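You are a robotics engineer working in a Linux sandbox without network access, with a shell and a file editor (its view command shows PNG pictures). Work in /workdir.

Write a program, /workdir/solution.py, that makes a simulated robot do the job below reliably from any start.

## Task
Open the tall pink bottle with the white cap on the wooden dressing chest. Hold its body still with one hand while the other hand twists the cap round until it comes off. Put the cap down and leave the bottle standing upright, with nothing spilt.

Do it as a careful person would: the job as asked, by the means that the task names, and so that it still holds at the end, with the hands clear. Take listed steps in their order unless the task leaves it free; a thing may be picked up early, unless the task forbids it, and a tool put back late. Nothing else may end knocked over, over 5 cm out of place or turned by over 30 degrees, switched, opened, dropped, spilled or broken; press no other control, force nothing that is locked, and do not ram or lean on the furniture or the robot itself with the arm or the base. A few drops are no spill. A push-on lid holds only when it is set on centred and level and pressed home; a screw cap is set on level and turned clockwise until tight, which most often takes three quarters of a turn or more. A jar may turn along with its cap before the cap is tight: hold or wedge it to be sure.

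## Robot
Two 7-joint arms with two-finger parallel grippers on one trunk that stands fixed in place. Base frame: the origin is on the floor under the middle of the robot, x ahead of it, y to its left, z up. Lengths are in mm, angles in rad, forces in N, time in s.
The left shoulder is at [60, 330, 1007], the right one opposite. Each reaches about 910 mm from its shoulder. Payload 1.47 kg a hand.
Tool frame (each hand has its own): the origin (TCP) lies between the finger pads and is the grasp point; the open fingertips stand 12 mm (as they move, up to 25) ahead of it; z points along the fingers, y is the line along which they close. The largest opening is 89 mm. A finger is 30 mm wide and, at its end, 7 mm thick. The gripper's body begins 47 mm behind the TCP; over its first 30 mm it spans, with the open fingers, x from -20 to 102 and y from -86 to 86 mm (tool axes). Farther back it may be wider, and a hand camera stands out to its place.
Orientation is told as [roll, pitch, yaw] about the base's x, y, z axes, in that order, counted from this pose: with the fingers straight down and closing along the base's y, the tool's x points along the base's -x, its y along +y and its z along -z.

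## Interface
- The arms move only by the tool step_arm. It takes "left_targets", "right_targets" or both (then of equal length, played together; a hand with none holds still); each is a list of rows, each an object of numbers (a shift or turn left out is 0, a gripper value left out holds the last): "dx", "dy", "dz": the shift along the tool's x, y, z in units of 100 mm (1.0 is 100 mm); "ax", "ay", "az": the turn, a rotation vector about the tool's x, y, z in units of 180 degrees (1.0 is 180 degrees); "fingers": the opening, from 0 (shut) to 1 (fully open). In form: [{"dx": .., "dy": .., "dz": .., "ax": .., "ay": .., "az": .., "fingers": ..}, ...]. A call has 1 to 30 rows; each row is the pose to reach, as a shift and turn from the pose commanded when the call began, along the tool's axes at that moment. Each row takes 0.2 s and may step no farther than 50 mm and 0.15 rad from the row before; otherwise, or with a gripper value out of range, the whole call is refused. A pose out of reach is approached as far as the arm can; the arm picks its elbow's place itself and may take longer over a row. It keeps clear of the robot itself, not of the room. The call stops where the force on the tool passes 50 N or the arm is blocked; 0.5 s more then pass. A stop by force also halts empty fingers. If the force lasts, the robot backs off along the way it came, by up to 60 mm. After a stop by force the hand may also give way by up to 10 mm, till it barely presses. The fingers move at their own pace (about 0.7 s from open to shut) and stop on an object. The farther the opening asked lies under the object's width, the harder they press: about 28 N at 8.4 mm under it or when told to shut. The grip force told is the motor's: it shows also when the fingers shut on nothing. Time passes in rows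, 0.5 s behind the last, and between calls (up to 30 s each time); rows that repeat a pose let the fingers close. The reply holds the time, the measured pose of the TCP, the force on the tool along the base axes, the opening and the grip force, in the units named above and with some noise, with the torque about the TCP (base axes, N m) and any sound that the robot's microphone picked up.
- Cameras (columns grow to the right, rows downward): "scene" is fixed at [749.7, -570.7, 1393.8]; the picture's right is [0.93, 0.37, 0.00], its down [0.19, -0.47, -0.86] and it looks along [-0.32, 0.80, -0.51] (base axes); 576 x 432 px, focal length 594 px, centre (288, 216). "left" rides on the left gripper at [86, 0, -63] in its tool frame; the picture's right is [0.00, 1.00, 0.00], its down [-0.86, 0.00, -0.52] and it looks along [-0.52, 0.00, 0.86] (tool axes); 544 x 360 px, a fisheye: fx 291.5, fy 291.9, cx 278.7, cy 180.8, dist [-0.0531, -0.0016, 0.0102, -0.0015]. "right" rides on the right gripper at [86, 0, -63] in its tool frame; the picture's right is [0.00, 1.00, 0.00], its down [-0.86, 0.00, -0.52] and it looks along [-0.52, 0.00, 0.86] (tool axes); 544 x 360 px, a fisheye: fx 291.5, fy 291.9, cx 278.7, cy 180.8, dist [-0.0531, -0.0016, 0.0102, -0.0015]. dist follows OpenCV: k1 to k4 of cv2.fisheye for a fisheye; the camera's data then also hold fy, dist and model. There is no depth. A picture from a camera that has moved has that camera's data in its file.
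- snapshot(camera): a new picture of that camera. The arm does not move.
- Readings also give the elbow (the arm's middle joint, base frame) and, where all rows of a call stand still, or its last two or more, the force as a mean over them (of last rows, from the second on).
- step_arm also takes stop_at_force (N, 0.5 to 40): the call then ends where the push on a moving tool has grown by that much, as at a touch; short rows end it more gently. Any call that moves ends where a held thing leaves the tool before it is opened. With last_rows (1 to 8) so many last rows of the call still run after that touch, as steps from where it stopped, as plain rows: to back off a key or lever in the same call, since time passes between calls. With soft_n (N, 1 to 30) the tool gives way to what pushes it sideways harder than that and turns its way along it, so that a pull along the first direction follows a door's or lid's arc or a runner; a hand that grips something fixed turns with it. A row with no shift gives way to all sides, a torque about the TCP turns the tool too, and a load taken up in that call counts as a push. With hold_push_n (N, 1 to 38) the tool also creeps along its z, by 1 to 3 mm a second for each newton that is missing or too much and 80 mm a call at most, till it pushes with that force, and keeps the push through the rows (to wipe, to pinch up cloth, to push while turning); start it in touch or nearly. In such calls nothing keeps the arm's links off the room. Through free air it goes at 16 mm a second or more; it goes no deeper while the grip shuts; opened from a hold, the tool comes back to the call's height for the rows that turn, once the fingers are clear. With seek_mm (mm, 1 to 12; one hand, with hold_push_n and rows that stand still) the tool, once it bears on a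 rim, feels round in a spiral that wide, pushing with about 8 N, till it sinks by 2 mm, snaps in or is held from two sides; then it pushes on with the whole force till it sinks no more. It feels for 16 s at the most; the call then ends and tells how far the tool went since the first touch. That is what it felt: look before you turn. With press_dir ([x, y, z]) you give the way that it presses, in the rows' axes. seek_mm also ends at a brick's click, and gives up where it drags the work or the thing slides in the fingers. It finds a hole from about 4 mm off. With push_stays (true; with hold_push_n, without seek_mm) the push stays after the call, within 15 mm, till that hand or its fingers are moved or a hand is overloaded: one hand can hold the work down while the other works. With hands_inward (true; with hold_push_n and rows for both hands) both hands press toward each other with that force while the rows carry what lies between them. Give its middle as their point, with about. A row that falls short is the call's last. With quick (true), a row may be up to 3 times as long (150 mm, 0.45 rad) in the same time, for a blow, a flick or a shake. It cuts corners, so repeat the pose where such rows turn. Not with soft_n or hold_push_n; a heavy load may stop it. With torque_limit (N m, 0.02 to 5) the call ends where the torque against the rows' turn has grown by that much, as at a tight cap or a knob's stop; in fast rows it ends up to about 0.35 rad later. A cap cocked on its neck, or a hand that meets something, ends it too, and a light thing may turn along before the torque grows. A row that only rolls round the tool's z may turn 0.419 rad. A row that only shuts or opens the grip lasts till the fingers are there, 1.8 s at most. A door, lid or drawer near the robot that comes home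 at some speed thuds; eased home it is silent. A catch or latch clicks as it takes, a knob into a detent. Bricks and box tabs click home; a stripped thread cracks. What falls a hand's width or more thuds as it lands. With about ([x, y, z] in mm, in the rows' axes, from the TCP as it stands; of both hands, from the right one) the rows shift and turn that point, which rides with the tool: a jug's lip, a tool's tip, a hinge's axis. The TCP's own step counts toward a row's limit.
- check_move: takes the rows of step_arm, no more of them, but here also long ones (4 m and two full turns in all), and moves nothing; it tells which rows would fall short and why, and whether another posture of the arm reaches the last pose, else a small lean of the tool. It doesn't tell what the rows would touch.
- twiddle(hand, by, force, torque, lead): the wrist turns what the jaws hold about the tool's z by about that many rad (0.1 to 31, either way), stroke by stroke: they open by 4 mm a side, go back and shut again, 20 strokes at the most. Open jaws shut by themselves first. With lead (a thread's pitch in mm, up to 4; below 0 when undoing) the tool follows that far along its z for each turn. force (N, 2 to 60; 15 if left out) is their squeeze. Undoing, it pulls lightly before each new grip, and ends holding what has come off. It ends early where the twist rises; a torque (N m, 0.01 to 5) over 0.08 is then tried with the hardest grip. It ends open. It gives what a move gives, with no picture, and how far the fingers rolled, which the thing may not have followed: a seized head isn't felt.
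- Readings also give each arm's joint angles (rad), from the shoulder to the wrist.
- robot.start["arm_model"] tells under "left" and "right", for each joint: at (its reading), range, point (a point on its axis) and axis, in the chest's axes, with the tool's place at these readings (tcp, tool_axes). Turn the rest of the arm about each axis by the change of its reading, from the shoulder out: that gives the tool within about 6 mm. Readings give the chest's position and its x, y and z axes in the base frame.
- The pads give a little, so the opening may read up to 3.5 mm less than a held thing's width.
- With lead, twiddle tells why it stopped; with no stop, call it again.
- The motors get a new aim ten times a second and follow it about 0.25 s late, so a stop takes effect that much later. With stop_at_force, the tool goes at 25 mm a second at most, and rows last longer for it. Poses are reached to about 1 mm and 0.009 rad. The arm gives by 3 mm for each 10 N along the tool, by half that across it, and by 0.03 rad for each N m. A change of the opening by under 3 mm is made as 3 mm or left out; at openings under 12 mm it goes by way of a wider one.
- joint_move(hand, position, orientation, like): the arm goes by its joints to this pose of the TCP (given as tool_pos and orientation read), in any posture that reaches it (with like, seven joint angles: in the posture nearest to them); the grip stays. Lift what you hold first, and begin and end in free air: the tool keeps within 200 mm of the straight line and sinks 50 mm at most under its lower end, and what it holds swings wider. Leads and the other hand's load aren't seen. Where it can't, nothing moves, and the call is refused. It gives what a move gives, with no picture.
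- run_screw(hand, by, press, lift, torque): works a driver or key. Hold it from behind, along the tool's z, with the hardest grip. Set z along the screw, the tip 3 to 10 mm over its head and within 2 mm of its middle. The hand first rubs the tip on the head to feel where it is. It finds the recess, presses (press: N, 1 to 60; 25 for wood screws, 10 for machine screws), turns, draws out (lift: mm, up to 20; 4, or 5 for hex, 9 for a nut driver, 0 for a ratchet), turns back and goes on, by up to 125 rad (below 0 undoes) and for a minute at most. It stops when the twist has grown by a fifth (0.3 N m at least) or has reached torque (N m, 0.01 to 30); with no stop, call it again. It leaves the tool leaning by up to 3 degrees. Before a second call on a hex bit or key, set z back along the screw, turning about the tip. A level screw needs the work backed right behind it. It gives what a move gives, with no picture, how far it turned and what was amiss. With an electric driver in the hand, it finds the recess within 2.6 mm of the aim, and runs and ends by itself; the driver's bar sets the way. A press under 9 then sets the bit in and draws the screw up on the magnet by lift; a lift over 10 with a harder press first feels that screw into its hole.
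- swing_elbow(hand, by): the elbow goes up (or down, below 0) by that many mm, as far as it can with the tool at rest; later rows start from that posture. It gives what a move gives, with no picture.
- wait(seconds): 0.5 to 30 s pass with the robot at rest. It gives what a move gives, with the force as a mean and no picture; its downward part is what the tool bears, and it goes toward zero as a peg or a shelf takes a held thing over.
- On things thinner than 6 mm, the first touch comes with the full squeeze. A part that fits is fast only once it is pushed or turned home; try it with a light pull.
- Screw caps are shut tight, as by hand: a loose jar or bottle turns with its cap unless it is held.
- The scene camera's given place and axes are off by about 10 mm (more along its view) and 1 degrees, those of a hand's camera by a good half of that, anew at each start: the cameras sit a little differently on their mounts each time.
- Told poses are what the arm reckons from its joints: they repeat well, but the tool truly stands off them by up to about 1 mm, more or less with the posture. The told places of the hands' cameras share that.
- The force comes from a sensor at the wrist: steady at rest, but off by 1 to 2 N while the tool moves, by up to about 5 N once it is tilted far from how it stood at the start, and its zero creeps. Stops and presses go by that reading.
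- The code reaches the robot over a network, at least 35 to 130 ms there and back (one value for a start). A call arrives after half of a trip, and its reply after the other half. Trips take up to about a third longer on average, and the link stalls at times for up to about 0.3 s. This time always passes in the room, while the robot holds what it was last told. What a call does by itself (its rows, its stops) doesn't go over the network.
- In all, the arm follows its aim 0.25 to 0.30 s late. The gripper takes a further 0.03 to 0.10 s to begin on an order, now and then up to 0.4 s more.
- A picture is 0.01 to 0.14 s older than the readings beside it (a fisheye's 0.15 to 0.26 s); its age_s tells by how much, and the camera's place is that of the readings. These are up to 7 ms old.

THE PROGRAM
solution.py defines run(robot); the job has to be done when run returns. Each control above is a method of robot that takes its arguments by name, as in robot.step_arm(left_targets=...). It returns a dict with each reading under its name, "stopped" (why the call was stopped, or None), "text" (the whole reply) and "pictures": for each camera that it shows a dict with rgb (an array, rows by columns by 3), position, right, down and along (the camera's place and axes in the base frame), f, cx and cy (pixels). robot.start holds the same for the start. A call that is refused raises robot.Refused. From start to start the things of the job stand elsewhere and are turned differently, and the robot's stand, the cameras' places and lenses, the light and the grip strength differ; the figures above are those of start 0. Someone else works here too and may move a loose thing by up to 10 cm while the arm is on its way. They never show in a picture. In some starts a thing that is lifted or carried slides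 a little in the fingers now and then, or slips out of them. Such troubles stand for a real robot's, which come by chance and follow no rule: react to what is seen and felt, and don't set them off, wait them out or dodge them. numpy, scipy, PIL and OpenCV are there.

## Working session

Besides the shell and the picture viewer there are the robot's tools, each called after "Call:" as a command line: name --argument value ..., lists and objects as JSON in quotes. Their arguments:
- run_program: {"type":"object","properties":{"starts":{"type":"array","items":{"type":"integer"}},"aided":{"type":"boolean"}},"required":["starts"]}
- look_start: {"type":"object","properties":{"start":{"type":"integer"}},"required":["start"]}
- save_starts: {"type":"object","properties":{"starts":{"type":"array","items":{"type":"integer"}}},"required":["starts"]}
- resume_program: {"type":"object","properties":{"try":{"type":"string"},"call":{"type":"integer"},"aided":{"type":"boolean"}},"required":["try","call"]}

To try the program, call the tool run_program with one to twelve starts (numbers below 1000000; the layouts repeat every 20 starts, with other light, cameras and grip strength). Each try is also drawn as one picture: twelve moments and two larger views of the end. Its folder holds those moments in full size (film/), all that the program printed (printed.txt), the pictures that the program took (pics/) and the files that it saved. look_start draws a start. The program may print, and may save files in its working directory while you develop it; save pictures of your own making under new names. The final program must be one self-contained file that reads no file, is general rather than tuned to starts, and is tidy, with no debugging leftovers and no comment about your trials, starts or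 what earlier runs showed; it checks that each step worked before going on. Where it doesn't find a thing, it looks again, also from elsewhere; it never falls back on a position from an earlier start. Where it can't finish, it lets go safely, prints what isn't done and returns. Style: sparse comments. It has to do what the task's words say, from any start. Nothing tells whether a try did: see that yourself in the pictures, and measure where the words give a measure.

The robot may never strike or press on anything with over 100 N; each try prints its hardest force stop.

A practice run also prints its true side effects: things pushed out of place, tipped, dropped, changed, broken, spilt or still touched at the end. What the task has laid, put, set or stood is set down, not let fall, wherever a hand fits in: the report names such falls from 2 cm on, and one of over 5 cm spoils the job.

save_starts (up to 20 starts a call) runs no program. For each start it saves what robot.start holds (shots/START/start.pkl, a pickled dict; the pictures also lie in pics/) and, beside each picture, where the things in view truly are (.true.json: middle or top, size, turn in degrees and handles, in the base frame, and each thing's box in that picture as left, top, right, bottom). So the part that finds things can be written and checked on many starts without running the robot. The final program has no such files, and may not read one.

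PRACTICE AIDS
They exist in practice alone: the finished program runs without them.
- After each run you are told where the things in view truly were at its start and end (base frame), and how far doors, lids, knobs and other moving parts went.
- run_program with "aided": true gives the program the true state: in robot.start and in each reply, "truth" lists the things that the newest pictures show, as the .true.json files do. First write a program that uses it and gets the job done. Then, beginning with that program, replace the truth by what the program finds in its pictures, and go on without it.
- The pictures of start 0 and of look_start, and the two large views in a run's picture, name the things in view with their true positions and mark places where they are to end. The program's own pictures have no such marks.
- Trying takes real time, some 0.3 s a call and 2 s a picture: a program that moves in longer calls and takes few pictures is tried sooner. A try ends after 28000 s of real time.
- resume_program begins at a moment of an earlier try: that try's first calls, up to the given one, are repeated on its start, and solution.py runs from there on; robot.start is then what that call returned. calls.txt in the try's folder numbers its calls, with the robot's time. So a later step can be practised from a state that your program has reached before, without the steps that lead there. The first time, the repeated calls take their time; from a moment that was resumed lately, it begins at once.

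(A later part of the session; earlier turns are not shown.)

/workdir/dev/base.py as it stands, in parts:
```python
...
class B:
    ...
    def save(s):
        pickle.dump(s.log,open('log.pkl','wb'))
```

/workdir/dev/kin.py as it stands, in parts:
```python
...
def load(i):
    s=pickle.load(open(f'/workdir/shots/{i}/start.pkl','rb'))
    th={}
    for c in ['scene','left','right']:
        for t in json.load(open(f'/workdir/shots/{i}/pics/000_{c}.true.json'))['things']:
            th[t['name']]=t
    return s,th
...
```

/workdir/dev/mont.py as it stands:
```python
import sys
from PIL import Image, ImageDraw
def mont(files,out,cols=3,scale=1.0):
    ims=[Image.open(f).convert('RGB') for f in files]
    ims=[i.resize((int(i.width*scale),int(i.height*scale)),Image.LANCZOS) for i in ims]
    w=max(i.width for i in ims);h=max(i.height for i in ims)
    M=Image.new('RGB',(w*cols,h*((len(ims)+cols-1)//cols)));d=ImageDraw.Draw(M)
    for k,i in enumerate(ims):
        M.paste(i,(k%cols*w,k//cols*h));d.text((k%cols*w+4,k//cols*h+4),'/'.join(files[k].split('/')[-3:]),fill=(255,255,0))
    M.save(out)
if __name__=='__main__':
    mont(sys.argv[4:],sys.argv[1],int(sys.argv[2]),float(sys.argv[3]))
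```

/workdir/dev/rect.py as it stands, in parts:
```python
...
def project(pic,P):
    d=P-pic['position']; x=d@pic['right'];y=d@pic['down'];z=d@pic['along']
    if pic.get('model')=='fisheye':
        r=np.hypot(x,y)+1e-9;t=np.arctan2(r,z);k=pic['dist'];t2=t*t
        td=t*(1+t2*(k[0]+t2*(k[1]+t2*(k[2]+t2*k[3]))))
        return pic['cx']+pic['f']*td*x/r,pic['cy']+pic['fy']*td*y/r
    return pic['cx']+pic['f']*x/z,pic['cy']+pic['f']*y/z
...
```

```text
   t: 8.9 | left_tool_pos: [560.2, 150.1, 1209.7] | left_orientation: [-0.007, 0.543, 3.138] | left_contact_force: [0.9, -1.4, 1.4] | left_mean force: [0.86, -1.39, 1.37] | left_torque: [0.17, 0.22, 0.11] | left_width: 88.9 | left_grasp_force: 0.1 | left_joint angles: [0.227, -0.162, 0.182, 1.717, -0.208, 1.091, 0.461] | left_elbow: [61.9, 319.9, 1303.9] | right_tool_pos: [559.9, -189.9, 1209.9] | right_orientation: [0.002, 0.546, -3.141] | right_contact_force: [0.1, 0.0, 0.2] | right_mean force: [0.01, -0.08, 0.25] | right_torque: [0.02, 0.04, -0.06] | right_width: 88.9 | right_grasp_force: 0.1 | right_joint angles: [0.312, -0.215, 0.026, 1.778, -0.194, 1.065, 0.389] | right_elbow: [48.9, -332.1, 1303.7]
snap right ['stopped', 'text', 'taken', 'truth', 'pictures'] [('rose water bottle', [548.0, -125.0, 864.0], 12.0, 0), ('rose water bottle cap', [548.0, -125.0, 923.0], 12.0, 0)]
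snap left ['stopped', 'text', 'taken', 'truth', 'pictures'] [('rose water bottle', [548.0, -125.0, 864.0], 12.0, 0), ('rose water bottle cap', [548.0, -125.0, 923.0], 12.0, 0)]
[ 548. -125.  864.]
== step_arm {'right_targets': 7} real 4.8 [] stopped None
   t: 11.1 | left_tool_pos: [560.0, 150.0, 1209.9] | left_orientation: [-0.007, 0.543, 3.138] | left_contact_force: [0.9, -1.3, 1.5] | left_torque: [0.17, 0.25, 0.1] | left_width: 88.9 | left_grasp_force: 0.1 | left_joint angles: [0.227, -0.162, 0.182, 1.717, -0.208, 1.091, 0.461] | left_elbow: [61.0, 319.9, 1304.1] | right_tool_pos: [475.7, -155.0, 1005.3] | right_orientation: [-0.003, 0.782, -2.751] | right_contact_force: [-0.3, -0.2, 0.7] | right_torque: [0.03, 0.06, -0.09] | right_width: 88.9 | right_grasp_force: 0.0 | right_joint angles: [0.422, -0.473, -0.038, 2.754, -0.082, 0.077, 0.066] | right_elbow: [-18.1, -367.1, 1292.2] | right joints allow a turn about the tool's z of: [4.014, -4.014]
snap right ['stopped', 'text', 'taken', 'truth', 'pictures'] [('rose water bottle', [548.0, -125.0, 864.0], 12.0, 0), ('rose water bottle cap', [548.0, -125.0, 923.0], 12.0, 0)]
snap left ['stopped', 'text', 'taken', 'truth', 'pictures'] [('rose water bottle', [548.0, -125.0, 864.0], 12.0, 0), ('rose water bottle cap', [548.0, -125.0, 923.0], 12.0, 0)]
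```

```bash
cd /workdir; ls runs/003_start20/pics/*.png; F=""; for s in 20 28 31 34 38; do F="$F $(ls runs/003_start$s/pics/*_{left,right}.png | grep -v 000_ | sort | head -3)"; done; python3 dev/mont.py pics/a.png 3 1 $F
```

```text
runs/003_start20/pics/000_left.png
runs/003_start20/pics/000_right.png
runs/003_start20/pics/000_scene.png
runs/003_start20/pics/005_right.png
runs/003_start20/pics/006_left.png
runs/003_start20/pics/008_right.png
runs/003_start20/pics/009_left.png
```

View /workdir/pics/a.png

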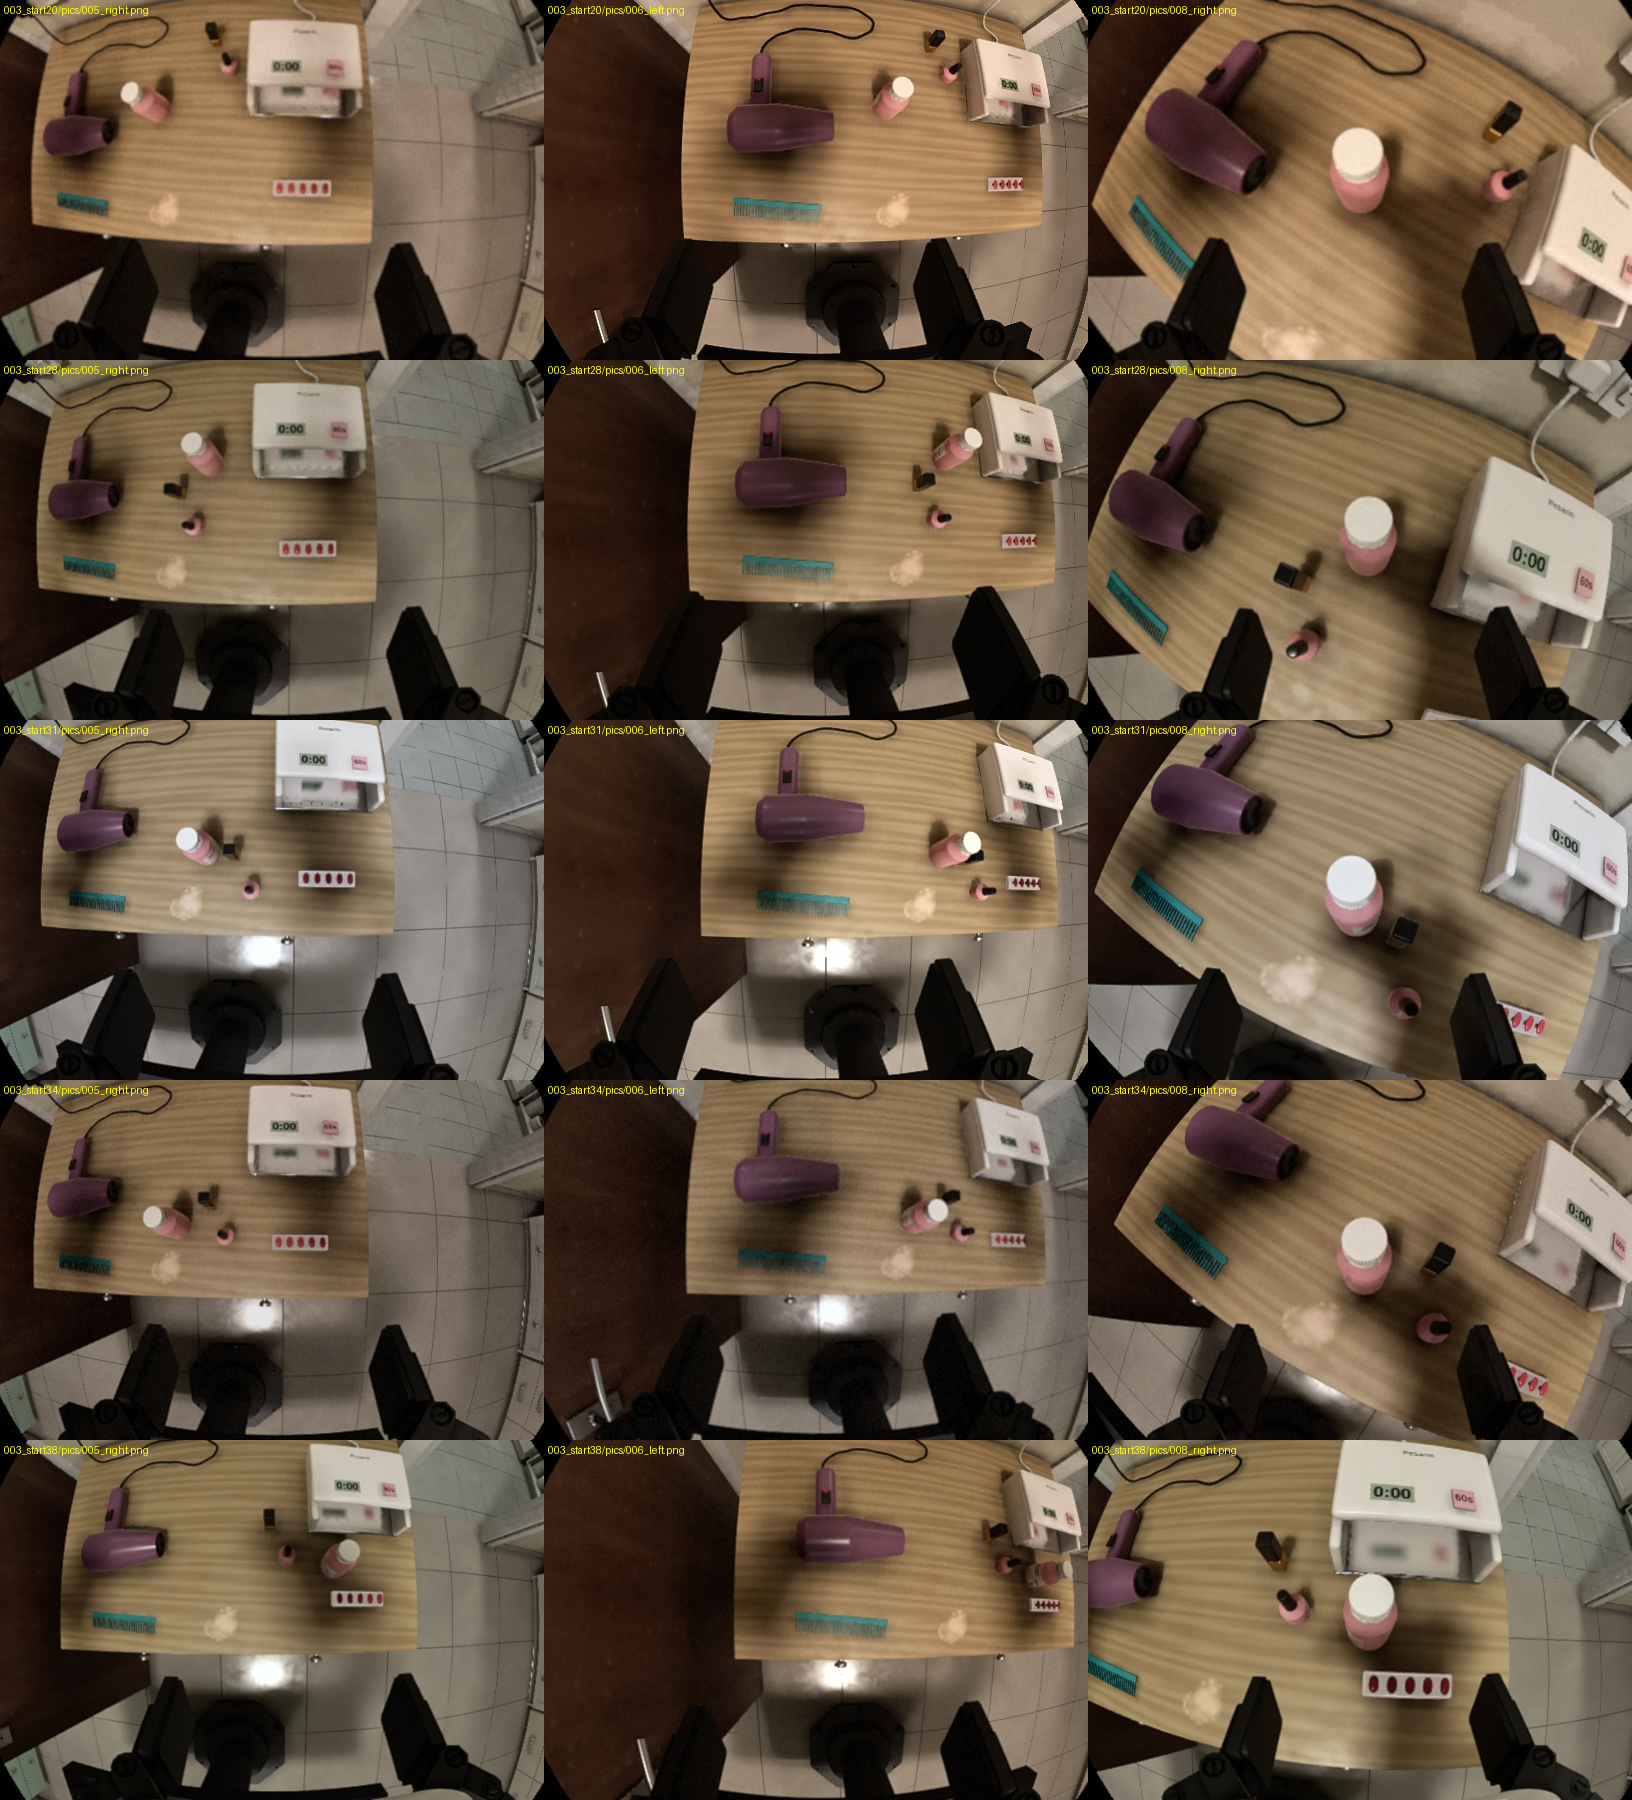

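```bash
cd /workdir/dev; cat > data.py <<'EOF'
import pickle,glob,numpy as np
from kin import load
def runs(pat):
    for d in sorted(glob.glob('/workdir/runs/'+pat)):
        try: log=pickle.load(open(d+'/log.pkl','rb'))
        except Exception: continue
        last={};truth={};S=[]
        for tag,rep in log:
            for t in rep.get('truth',[]) or []: truth[t['name']]=t
            last={**last,**{k:v for k,v in rep.items() if k not in('pictures','truth')}}
            for c,p in rep.get('pictures',{}).items():
                S.append(dict(cam=c,pic=p,state=last,truth=dict(truth),start=tag=='start'))
        yield d.split('/')[-1],S,truth
EOF
python3 -c "import matplotlib; print(matplotlib.__version__)"; cat > col.py <<'EOF'
from rect import *
from data import runs
np.set_printoptions(precision=2,suppress=True,linewidth=170)
A=[];B=[];C=[]
for name,S,th in runs('003_*'):
    if name[-2:] not in ('20','28','31','34','38'):continue
    for s in [s for s in S if not s['start']][:2]:
        p=s['pic'];L=np.log(cv2.GaussianBlur(p['rgb'].astype('f4'),(0,0),1.0)+4)
        a=L[...,0]-L[...,1];b=L[...,1]-L[...,2]
        X,Y=np.meshgrid(np.arange(600,850,4.),np.arange(-250,200,4.));u,v=project(p,np.stack([X,Y,X*0+800],-1))
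        i=(np.clip(v,0,359).astype(int),np.clip(u,0,543).astype(int))
        a0,b0=np.median(a[i]),np.median(b[i]);print(name,s['cam'],round(a0,2),round(b0,2),np.exp(np.median(L[i],(0,1))))
        if s['cam']==('right' if name[-2:] in('31','38','28') else 'left'):
            f=lambda x,k:cv2.applyColorMap(np.clip(128+x*k,0,255).astype('u1'),cv2.COLORMAP_JET)[...,::-1]
            A.append(np.hstack([p['rgb'],f(a-a0,400),f(b-b0,300)]))
Image.fromarray(np.vstack(A)).save('/workdir/pics/a.png')
EOF
python3 col.py
```

```text
003_start20 right 0.25 0.37 [161.5  125.33  86.81]
003_start20 left 0.27 0.37 [171.27 130.46  90.62]
003_start28 right 0.19 0.34 [132.9  109.96  77.59]
003_start28 left 0.23 0.36 [149.57 118.    82.  ]
003_start31 right 0.14 0.24 [153.33 133.15 104.78]
003_start31 left 0.19 0.31 [171.68 141.28 103.67]
003_start34 right 0.21 0.32 [134.27 108.32  78.3 ]
003_start34 left 0.19 0.29 [140.79 116.03  86.84]
003_start38 right 0.17 0.35 [134.69 114.74  81.35]
003_start38 left 0.23 0.37 [147.16 117.1   80.48]Traceback (most recent call last):
  File "<string>", line 1, in <module>
    import matplotlib; print(matplotlib.__version__)
    ^^^^^^^^^^^^^^^^^
ModuleNotFoundError: No module named 'matplotlib'
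```

View /workdir/pics/a.png

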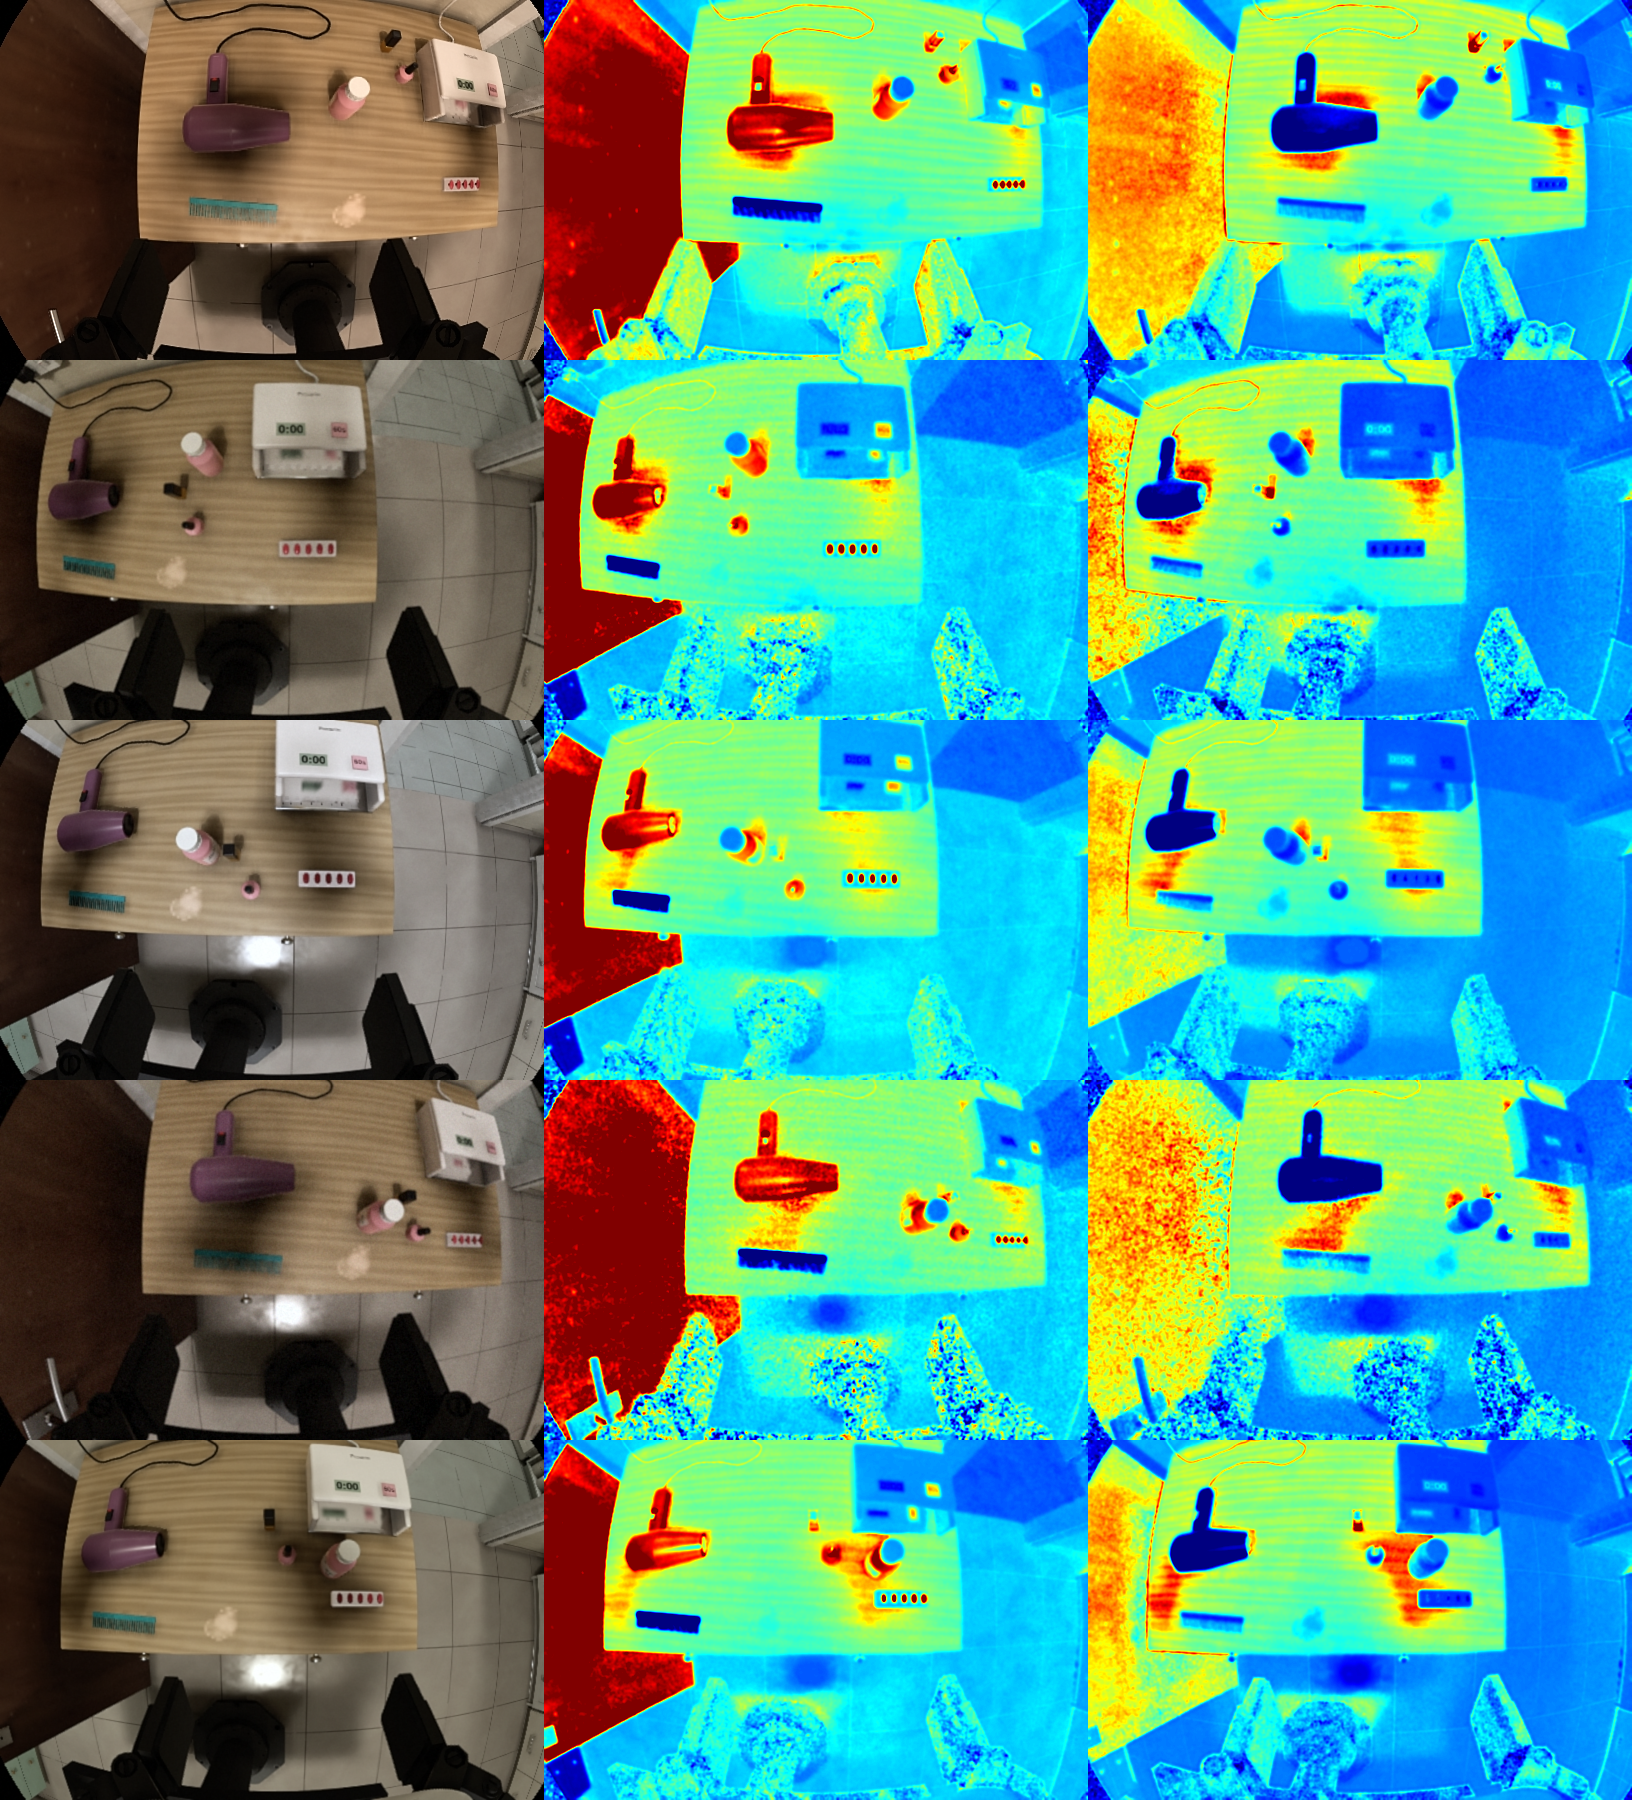

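```bash
cd /workdir; ls; ls dev runs; cat dev/base.py; cat dev/e2.py; cat dev/rect.py; cat dev/data.py
```

```text
dev
pics
runs
shots
solution.py
start0
dev:
base.py
col.py
data.py
e1.py
e2.py
fing.pkl
fing0.py
kin.py
mont.py
rect.py

runs:
002_start13
003_start20
003_start23
003_start26
003_start27
003_start28
003_start29
003_start31
003_start32
003_start34
003_start35
003_start38
003_start39
import numpy as np, pickle, time, os, warnings
from scipy.spatial.transform import Rotation as Rot
warnings.filterwarnings('ignore')
np.set_printoptions(precision=3,suppress=True,linewidth=170)
R0=np.diag([-1.,1.,-1.])
def rot(a,t):
    K=np.array([[0,-a[2],a[1]],[a[2],0,-a[0]],[-a[1],a[0],0]])
    return np.eye(3)+np.sin(t)*K+(1-np.cos(t))*K@K
def pose(az,tilt,roll=0):
    z=np.array([np.cos(az)*np.sin(tilt),np.sin(az)*np.sin(tilt),-np.cos(tilt)])
    x=np.array([np.cos(az)*np.cos(tilt),np.sin(az)*np.cos(tilt),np.sin(tilt)])
    return np.c_[x,np.cross(z,x),z]@rot(np.array([0,0,1.]),roll)
class Arm:
    def __init__(s,start,hand):
        m=start['arm_model'][hand]
        C=np.array(start['chest axes']).T; o=np.array(start['chest position'])
        s.at=np.array(m['at']); s.rng=np.array(m['range'])
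        s.pt=np.array(m['point'])@C.T+o; s.ax=np.array(m['axis'])@C.T
        s.ax/=np.linalg.norm(s.ax,axis=1)[:,None]
        s.tcp=C@m['tcp']+o; s.R=Rot.from_matrix(C@np.array(m['tool_axes']).T).as_matrix()
    def fk(s,q):
        R=np.eye(3);t=np.zeros(3);P=[];A=[]
        for i in range(7):
            P.append(R@s.pt[i]+t);A.append(R@s.ax[i])
            r=rot(s.ax[i],q[i]-s.at[i]); t=t+R@(s.pt[i]-r@s.pt[i]); R=R@r
        return R@s.tcp+t,R@s.R,np.array(P),np.array(A)
    def ik(s,p,R,q0,n=60):
        q0=np.array(q0,float);q=q0.copy()
        for k in range(n):
            pp,RR,P,A=s.fk(q)
            e=np.r_[(p-pp)/300,Rot.from_matrix(R@RR.T).as_rotvec()]
            J=np.vstack([np.cross(A,pp-P).T/300,A.T])
            Ji=J.T@np.linalg.inv(J@J.T+1e-3*np.eye(6))
            dq=Ji@e+(np.eye(7)-Ji@J)@(q0-q)*0.1*(k<n*0.7)
            q=np.clip(q+dq*min(1,0.3/max(1e-9,abs(dq).max())),s.rng[:,0]+.05,s.rng[:,1]-.05)
        return q,np.linalg.norm(e)*300
class B:
    def __init__(s,robot):
        s.r=robot; s.last=robot.start; s.log=[]
        s.truth={}
        s.take(robot.start,'start')
        s.arm={h:Arm(robot.start,h) for h in ('left','right')} if 'arm_model' in robot.start else None
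    def take(s,rep,tag):
        s.last={**s.last,**rep}
        for t in rep.get('truth',[]) or []: s.truth[t['name']]=t
        s.log.append((tag,rep))
        return rep
    def call(s,name,quiet=False,**k):
        t=time.time()
        rep=getattr(s.r,name)(**k)
        s.take(rep,name)
        if not quiet:
            print('==',name,{a:(b if 'targets' not in a else len(b)) for a,b in k.items()},'real %.1f'%(time.time()-t),list(rep.get('pictures',{})),'stopped',rep.get('stopped'))
            print('   '+' | '.join(l for l in rep['text'].split('\n') if not l.startswith('chest')))
        return rep
    def pose(s,h):
        return np.array(s.last[h+'_tool_pos']),Rot.from_euler('xyz',s.last[h+'_orientation']).as_matrix()@R0
    def jm(s,h,p,R,like):
        q,e=s.arm[h].ik(np.array(p,float),R,like)
        print('ik',q,e)
        return s.call('joint_move',hand=h,position=[float(v) for v in p],orientation=Rot.from_matrix(R@R0).as_euler('xyz').tolist(),like=q.tolist())
    def mv(s,h,p=None,R=None,f=None,step=25,hold=0,**k):
        p0,Rc=s.pose(h)
        d=np.zeros(3) if p is None else Rc.T@(np.array(p)-p0)
        w=np.zeros(3) if R is None else Rot.from_matrix(Rc.T@R).as_rotvec()
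        n=int(max(1,np.ceil(np.linalg.norm(d)/step),np.ceil(np.linalg.norm(w)/.12)))
        rows=[]
        for i in list(range(1,n+1))+[n]*hold:
            r=dict(zip(('dx','dy','dz','ax','ay','az'),map(float,np.r_[d/100,w/np.pi]*i/n)))
            if f is not None: r['fingers']=f
            rows.append(r)
        return s.call('step_arm',**{h+'_targets':rows},**k)
    def snap(s,c):
        rep=s.call('snapshot',quiet=True,camera=c)
        print('snap',c,list(rep.keys())[:6],[(t['name'],t['centre'],t.get('yaw'),t.get('tilt')) for t in rep.get('truth',[]) if 'rose' in t['name']])
        return rep
    def save(s):
        pickle.dump(s.log,open('log.pkl','wb'))
def run(robot):
    b=B(robot)
    try:
        b.jm('right',[560,-190,1210],pose(0,0.545),[.3,.1,0,1.7,0,1.2,0])
        b.jm('left',[560,150,1210],pose(0,0.545),[.3,.1,0,1.7,0,1.2,0])
        b.call('wait',seconds=.5)
        b.snap('right');b.snap('left')
        c=np.array(b.truth['rose water bottle']['centre']);print(c)
        az=np.arctan2(c[1]+330,c[0]-60);R=pose(az,np.pi/4);g=np.r_[c[:2],928.]
        b.mv('right',g-R[:,2]*110,R,step=40,hold=1)
        b.snap('right');b.snap('left')
    finally:
        b.save()
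from kin import *
import cv2
from PIL import Image, ImageDraw
def project(pic,P):
    d=P-pic['position']; x=d@pic['right'];y=d@pic['down'];z=d@pic['along']
    if pic.get('model')=='fisheye':
        r=np.hypot(x,y)+1e-9;t=np.arctan2(r,z);k=pic['dist'];t2=t*t
        td=t*(1+t2*(k[0]+t2*(k[1]+t2*(k[2]+t2*k[3]))))
        return pic['cx']+pic['f']*td*x/r,pic['cy']+pic['fy']*td*y/r
    return pic['cx']+pic['f']*x/z,pic['cy']+pic['f']*y/z
def rectify(pic,o,a,b,ar,br,s=2,grid=20):
    A,Bv=np.meshgrid(np.arange(ar[0],ar[1],1/s),np.arange(br[0],br[1],1/s))
    u,v=project(pic,o+A[...,None]*a+Bv[...,None]*b)
    im=cv2.remap(pic['rgb'],u.astype('f4'),v.astype('f4'),cv2.INTER_CUBIC)
    im=(255*(im/255.)**0.6).astype('u1')
    I=Image.fromarray(im);d=ImageDraw.Draw(I,'RGBA')
    for x in range(ar[0],ar[1],grid):
        d.line([((x-ar[0])*s,0),((x-ar[0])*s,I.height)],fill=(0,255,0,120 if x==0 else 45));d.text(((x-ar[0])*s+1,0),str(x),fill=(255,255,0))
    for y in range(br[0],br[1],grid):
        d.line([(0,(y-br[0])*s),(I.width,(y-br[0])*s)],fill=(0,255,0,120 if y==0 else 45));d.text((0,(y-br[0])*s),str(y),fill=(255,255,0))
    return I
if __name__=='__main__':
    log=pickle.load(open('/workdir/runs/002_start13/log.pkl','rb'))
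    last={};S=[]
    for tag,rep in log:
        last={**last,**rep}
        if tag=='snapshot':S.append((last,list(rep['pictures'].items())[0]))
    print([(i,s[1][0]) for i,s in enumerate(S)])
    ims=[]
    def fr(l,h): return np.array(l[h+'_tool_pos']),Rot.from_euler('xyz',l[h+'_orientation']).as_matrix()@R0
    for i in (15,13):
        s,_=load(i);p,R=fr(s,'right');ims.append(rectify(s['pictures']['scene'],p,R[:,0],R[:,2],(-100,120),(-280,60)))
    l,(c,pic)=S[11];p,R=fr(l,'right');ims.append(rectify(pic,p,R[:,0],R[:,2],(-100,120),(-280,60)))
    l,(c,pic)=S[9];p,R=fr(l,'left');ims.append(rectify(pic,p,R[:,1],R[:,2],(-120,100),(-280,60)))
    M=Image.new('RGB',(sum(i.width for i in ims),ims[0].height));x=0
    for i in ims:M.paste(i,(x,0));x+=i.width
    M.save('/workdir/pics/a.png')
import pickle,glob,numpy as np
from kin import load
def runs(pat):
    for d in sorted(glob.glob('/workdir/runs/'+pat)):
        try: log=pickle.load(open(d+'/log.pkl','rb'))
        except Exception: continue
        last={};truth={};S=[]
        for tag,rep in log:
            for t in rep.get('truth',[]) or []: truth[t['name']]=t
            last={**last,**{k:v for k,v in rep.items() if k not in('pictures','truth')}}
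            for c,p in rep.get('pictures',{}).items():
                S.append(dict(cam=c,pic=p,state=last,truth=dict(truth),start=tag=='start'))
        yield d.split('/')[-1],S,truth
```

```bash
cd /workdir; cat dev/fing0.py; cat dev/kin.py; cat dev/mont.py; cat shots/0/pics/*scene.true.json | head -80
```

```text
from rect import *
from scipy.optimize import least_squares
from scipy.ndimage import map_coordinates, gaussian_filter
np.set_printoptions(precision=2,suppress=True,linewidth=170)
AN=np.array([[0,1,0],[-.856,0,-.517],[-.517,0,.856]]).T; CN=np.array([86.35,0,-63.7])
def proj(pic,m,P):
    A=AN@Rot.from_rotvec(m[3:]).as_matrix()
    q=dict(pic);q['position']=CN+m[:3];q['right'],q['down'],q['along']=A.T
    return np.stack(project(q,P),-1)
def segs(g,w=44.4):
    zt,xh,th,zt2,th2,xh2=g
    return [([-xh,w,-22],[-xh,w,zt-3]),([-xh+3,w,zt],[xh-3,w,zt]),([xh,w+1.5,zt2],[xh,w+th-1.5,zt2]),([xh,w+th,zt-3],[xh,w+th,-3]),([xh2,w+th2,-10],[xh2,w+th2,-24])]
NP=[10,10,4,6,6]
def outline(pic,m,g):
    U=[];N=[]
    for sg in (1,-1):
        for (a,b),n in zip(segs(g),NP):
            a=np.array(a)*[1,sg,1];b=np.array(b)*[1,sg,1]
            P=a+np.linspace(0,1,n)[:,None]*(b-a)
            u=proj(pic,m,P);t=proj(pic,m,P+(b-a)*.01)-u;t/=np.linalg.norm(t,axis=1)[:,None]
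            U.append(u);N.append(sg*np.c_[t[:,1],-t[:,0]])
    return np.vstack(U),np.vstack(N)
def samp(im,u): return map_coordinates(im,[u[...,1],u[...,0]],order=1,mode='nearest')
def edges(im,U,N,r):
    s=np.arange(-r-1,r+1.01,.5)
    pr=samp(im,U[:,None]+s[None,:,None]*N[:,None])
    d=pr[:,4:]-pr[:,:-4];s=s[2:-2]
    k=d.argmax(1);i=np.arange(len(k));k=np.clip(k,1,len(s)-2)
    a,b,c=d[i,k-1],d[i,k],d[i,k+1]
    off=s[k]+.5*np.clip((c-a)/(2*(2*b-a-c)+1e-9),-1,1)
    return U+off[:,None]*N,np.clip(b,0,None)
pics=[]
for i in range(20):
    s,_=load(i)
    for h in ('left','right'):pics.append(s['pictures'][h])
g=np.array([10.,15,7,10,9.5,13])
G=[gaussian_filter(p['rgb'].max(2).astype(float),.7) for p in pics]
M=[]
grid=np.stack(np.meshgrid(*[np.arange(-14,14.1,2)]*3,indexing='ij'),-1).reshape(-1,3)
base=[outline(pics[0],np.r_[t,0,0,0],g) for t in grid]
BU=np.array([b[0] for b in base]);BN=np.array([b[1] for b in base])
for p,im in zip(pics,G):
    L=np.log(im+10)
    sc=np.clip(samp(L,BU+3*BN)-samp(L,BU-3*BN),-.7,.7).mean(1)
    M.append(np.r_[grid[sc.argmax()],0,0,0])
sig=np.array([3.5]*3+[.007]*3)
for it,r in enumerate((6,4,3,3,2,2,2)):
    E=[]
    for k,(p,im) in enumerate(zip(pics,G)):
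        U,N=outline(p,M[k],g);T,w=edges(im,U,N,r);w=np.clip(w/25,0,1);E.append((T,N,w))
    def res(x):
        gg=x[:6];out=[]
        for k,p in enumerate(pics):
            m=x[6+6*k:12+6*k];T,N,w=E[k]
            e=((outline(p,m,gg)[0]-T)*N).sum(1)/.5
            out.append(np.r_[w*e/(1+e*e/4)**.25,m/sig])
        return np.concatenate(out)
    n=2*sum(NP)+6;S=np.zeros((40*n,246),bool);S[:,:6]=1
    for k in range(40):S[k*n:(k+1)*n,6+6*k:12+6*k]=1
    x=least_squares(res,np.r_[g,np.ravel(M)],jac_sparsity=S,x_scale=np.r_[np.ones(6),np.tile(sig,40)],max_nfev=6).x
    g=x[:6];M=list(x[6:].reshape(-1,6))
    print(r,g,np.mean(M,0)*[1,1,1,57,57,57],np.std(M,0)*[1,1,1,57,57,57],flush=True)
R=np.array([((outline(p,M[k],g)[0]-E[k][0])*E[k][1]).sum(1) for k,p in enumerate(pics)])
print(np.median(R,0));print(np.median(abs(R),1))
pickle.dump((g,M),open('fing.pkl','wb'))
ims=[]
for k in (1,7,20,33):
    im=(255*(pics[k]['rgb'][210:]/255.)**0.5).astype('u1');im=cv2.resize(im,None,fx=3,fy=3,interpolation=cv2.INTER_CUBIC)
    U,N=outline(pics[k],M[k],g)
    for u,n in zip(U,N):
        a=(u-[0,210])*3+1;cv2.line(im,tuple(np.int32(a.round())),tuple(np.int32(a+n*8)),(0,255,0),1)
    ims.append(im)
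Image.fromarray(np.vstack(ims)).save('/workdir/pics/a.png')
import numpy as np, pickle, json
from scipy.spatial.transform import Rotation as Rot
R0=np.diag([-1.,1.,-1.])
def load(i):
    s=pickle.load(open(f'/workdir/shots/{i}/start.pkl','rb'))
    th={}
    for c in ['scene','left','right']:
        for t in json.load(open(f'/workdir/shots/{i}/pics/000_{c}.true.json'))['things']:
            th[t['name']]=t
    return s,th
def rot(a,t):
    K=np.array([[0,-a[2],a[1]],[a[2],0,-a[0]],[-a[1],a[0],0]])
    return np.eye(3)+np.sin(t)*K+(1-np.cos(t))*K@K
class Arm:
    def __init__(s,start,hand):
        m=start['arm_model'][hand]
        C=np.array(start['chest axes']).T; o=np.array(start['chest position'])
        s.at=np.array(m['at']); s.rng=np.array(m['range'])
        s.pt=np.array(m['point'])@C.T+o; s.ax=np.array(m['axis'])@C.T
        s.ax/=np.linalg.norm(s.ax,axis=1)[:,None]
        s.tcp=C@m['tcp']+o; s.R=Rot.from_matrix(C@np.array(m['tool_axes']).T).as_matrix()
    def fk(s,q):
        R=np.eye(3);t=np.zeros(3);P=[];A=[]
        for i in range(7):
            P.append(R@s.pt[i]+t);A.append(R@s.ax[i])
            r=rot(s.ax[i],q[i]-s.at[i]); t=t+R@(s.pt[i]-r@s.pt[i]); R=R@r
        return R@s.tcp+t,R@s.R,np.array(P),np.array(A)
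    def ik(s,p,R,q0,n=200):
        q=np.array(q0,float)
        for k in range(n):
            pp,RR,P,A=s.fk(q)
            e=np.r_[(p-pp)/300,Rot.from_matrix(R@RR.T).as_rotvec()]
            J=np.vstack([np.cross(A,pp-P).T/300,A.T])
            Ji=J.T@np.linalg.inv(J@J.T+1e-3*np.eye(6))
            dq=Ji@e+(np.eye(7)-Ji@J)@(q0-q)*0.1*(k<n*0.7)
            q=np.clip(q+dq*min(1,0.3/max(1e-9,abs(dq).max())),s.rng[:,0]+.05,s.rng[:,1]-.05)
        return q,np.linalg.norm(e)*300
def pose(az,tilt,roll=0):
    "fingers lean by tilt from straight down toward azimuth az; camera on the far/upper side"
    z=np.array([np.cos(az)*np.sin(tilt),np.sin(az)*np.sin(tilt),-np.cos(tilt)])
    x=np.array([np.cos(az)*np.cos(tilt),np.sin(az)*np.cos(tilt),np.sin(tilt)])
    return np.c_[x,np.cross(z,x),z]@rot(np.array([0,0,1.]),roll)
import sys
from PIL import Image, ImageDraw
def mont(files,out,cols=3,scale=1.0):
    ims=[Image.open(f).convert('RGB') for f in files]
    ims=[i.resize((int(i.width*scale),int(i.height*scale)),Image.LANCZOS) for i in ims]
    w=max(i.width for i in ims);h=max(i.height for i in ims)
    M=Image.new('RGB',(w*cols,h*((len(ims)+cols-1)//cols)));d=ImageDraw.Draw(M)
    for k,i in enumerate(ims):
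        M.paste(i,(k%cols*w,k//cols*h));d.text((k%cols*w+4,k//cols*h+4),'/'.join(files[k].split('/')[-3:]),fill=(255,255,0))
    M.save(out)
if __name__=='__main__':
    mont(sys.argv[4:],sys.argv[1],int(sys.argv[2]),float(sys.argv[3]))
{"time_s": 0.0, "things": [{"name": "rose water bottle", "centre": [730.0, 28.0, 864.0], "size": [46.0, 46.0, 128.0], "yaw": 105.0, "tilt": 0, "foot_top_z": [800.0, 928.0], "box": [427, 316, 471, 394]}, {"name": "comb", "centre": [548.0, 225.0, 802.0], "size": [160.0, 33.0, 5.0], "yaw": -95.0, "tilt": 0, "foot_top_z": [800.0, 805.0], "box": [329, 246, 380, 301]}, {"name": "stand of gel nail tips", "centre": [588.0, -235.0, 812.0], "size": [100.0, 28.0, 24.0], "yaw": -90.0, "tilt": 0, "foot_top_z": [800.0, 824.0]}, {"name": "laundry door lever", "centre": [331.0, 558.0, 1021.0], "handles": [[364.0, 481.0, 1022.0]], "moves": "turns", "axis": [-0.04, 1.0, 0.0], "pivot": [292.0, 537.0, 1020.0], "now": -0.0, "shut_open": [0.0, 40.0], "box": [274, 73, 333, 98]}, {"name": "rose water bottle cap", "centre": [730.0, 28.0, 923.0], "size": [32.0, 32.0, 17.0], "yaw": 105.0, "tilt": 0, "foot_top_z": [914.0, 931.0], "box": [443, 298, 471, 324]}]}
```

```bash
cd /workdir; ls runs/003_start28 runs/003_start28/pics runs/002_start13/pics; python3 dev/mont.py pics/a.png 3 1.0 runs/003_start28/pics/*_right.png runs/003_start28/pics/*_left.png
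```

```text
runs/002_start13/pics:
000_left.json
000_left.png
000_right.json
000_right.png
000_scene.json
000_scene.png
002_right.json
002_right.png
005_left.json
005_left.png
006_scene.json
006_scene.png
010_left.json
010_left.png
011_scene.json
011_scene.png
012_right.json
012_right.png
016_left.json
016_left.png
017_scene.json
017_scene.png
018_right.json
018_right.png
020_right.json
020_right.png
023_left.json
023_left.png
024_scene.json
024_scene.png
025_right.json
025_right.png
027_left.json
027_left.png
028_right.json
028_right.png
031_left.json
031_left.png
032_scene.json
032_scene.png
035_left.json
035_left.png
036_scene.json
036_scene.png
039_left.json
039_left.png
040_scene.json
040_scene.png
043_left.json
043_left.png
044_scene.json
044_scene.png

runs/003_start28:
calls.txt
film
film.png
log.pkl
pics
printed.txt
solution.py

runs/003_start28/pics:
000_left.json
000_left.png
000_right.json
000_right.png
000_scene.json
000_scene.png
005_right.json
005_right.png
006_left.json
006_left.png
008_right.json
008_right.png
009_left.json
009_left.png
```

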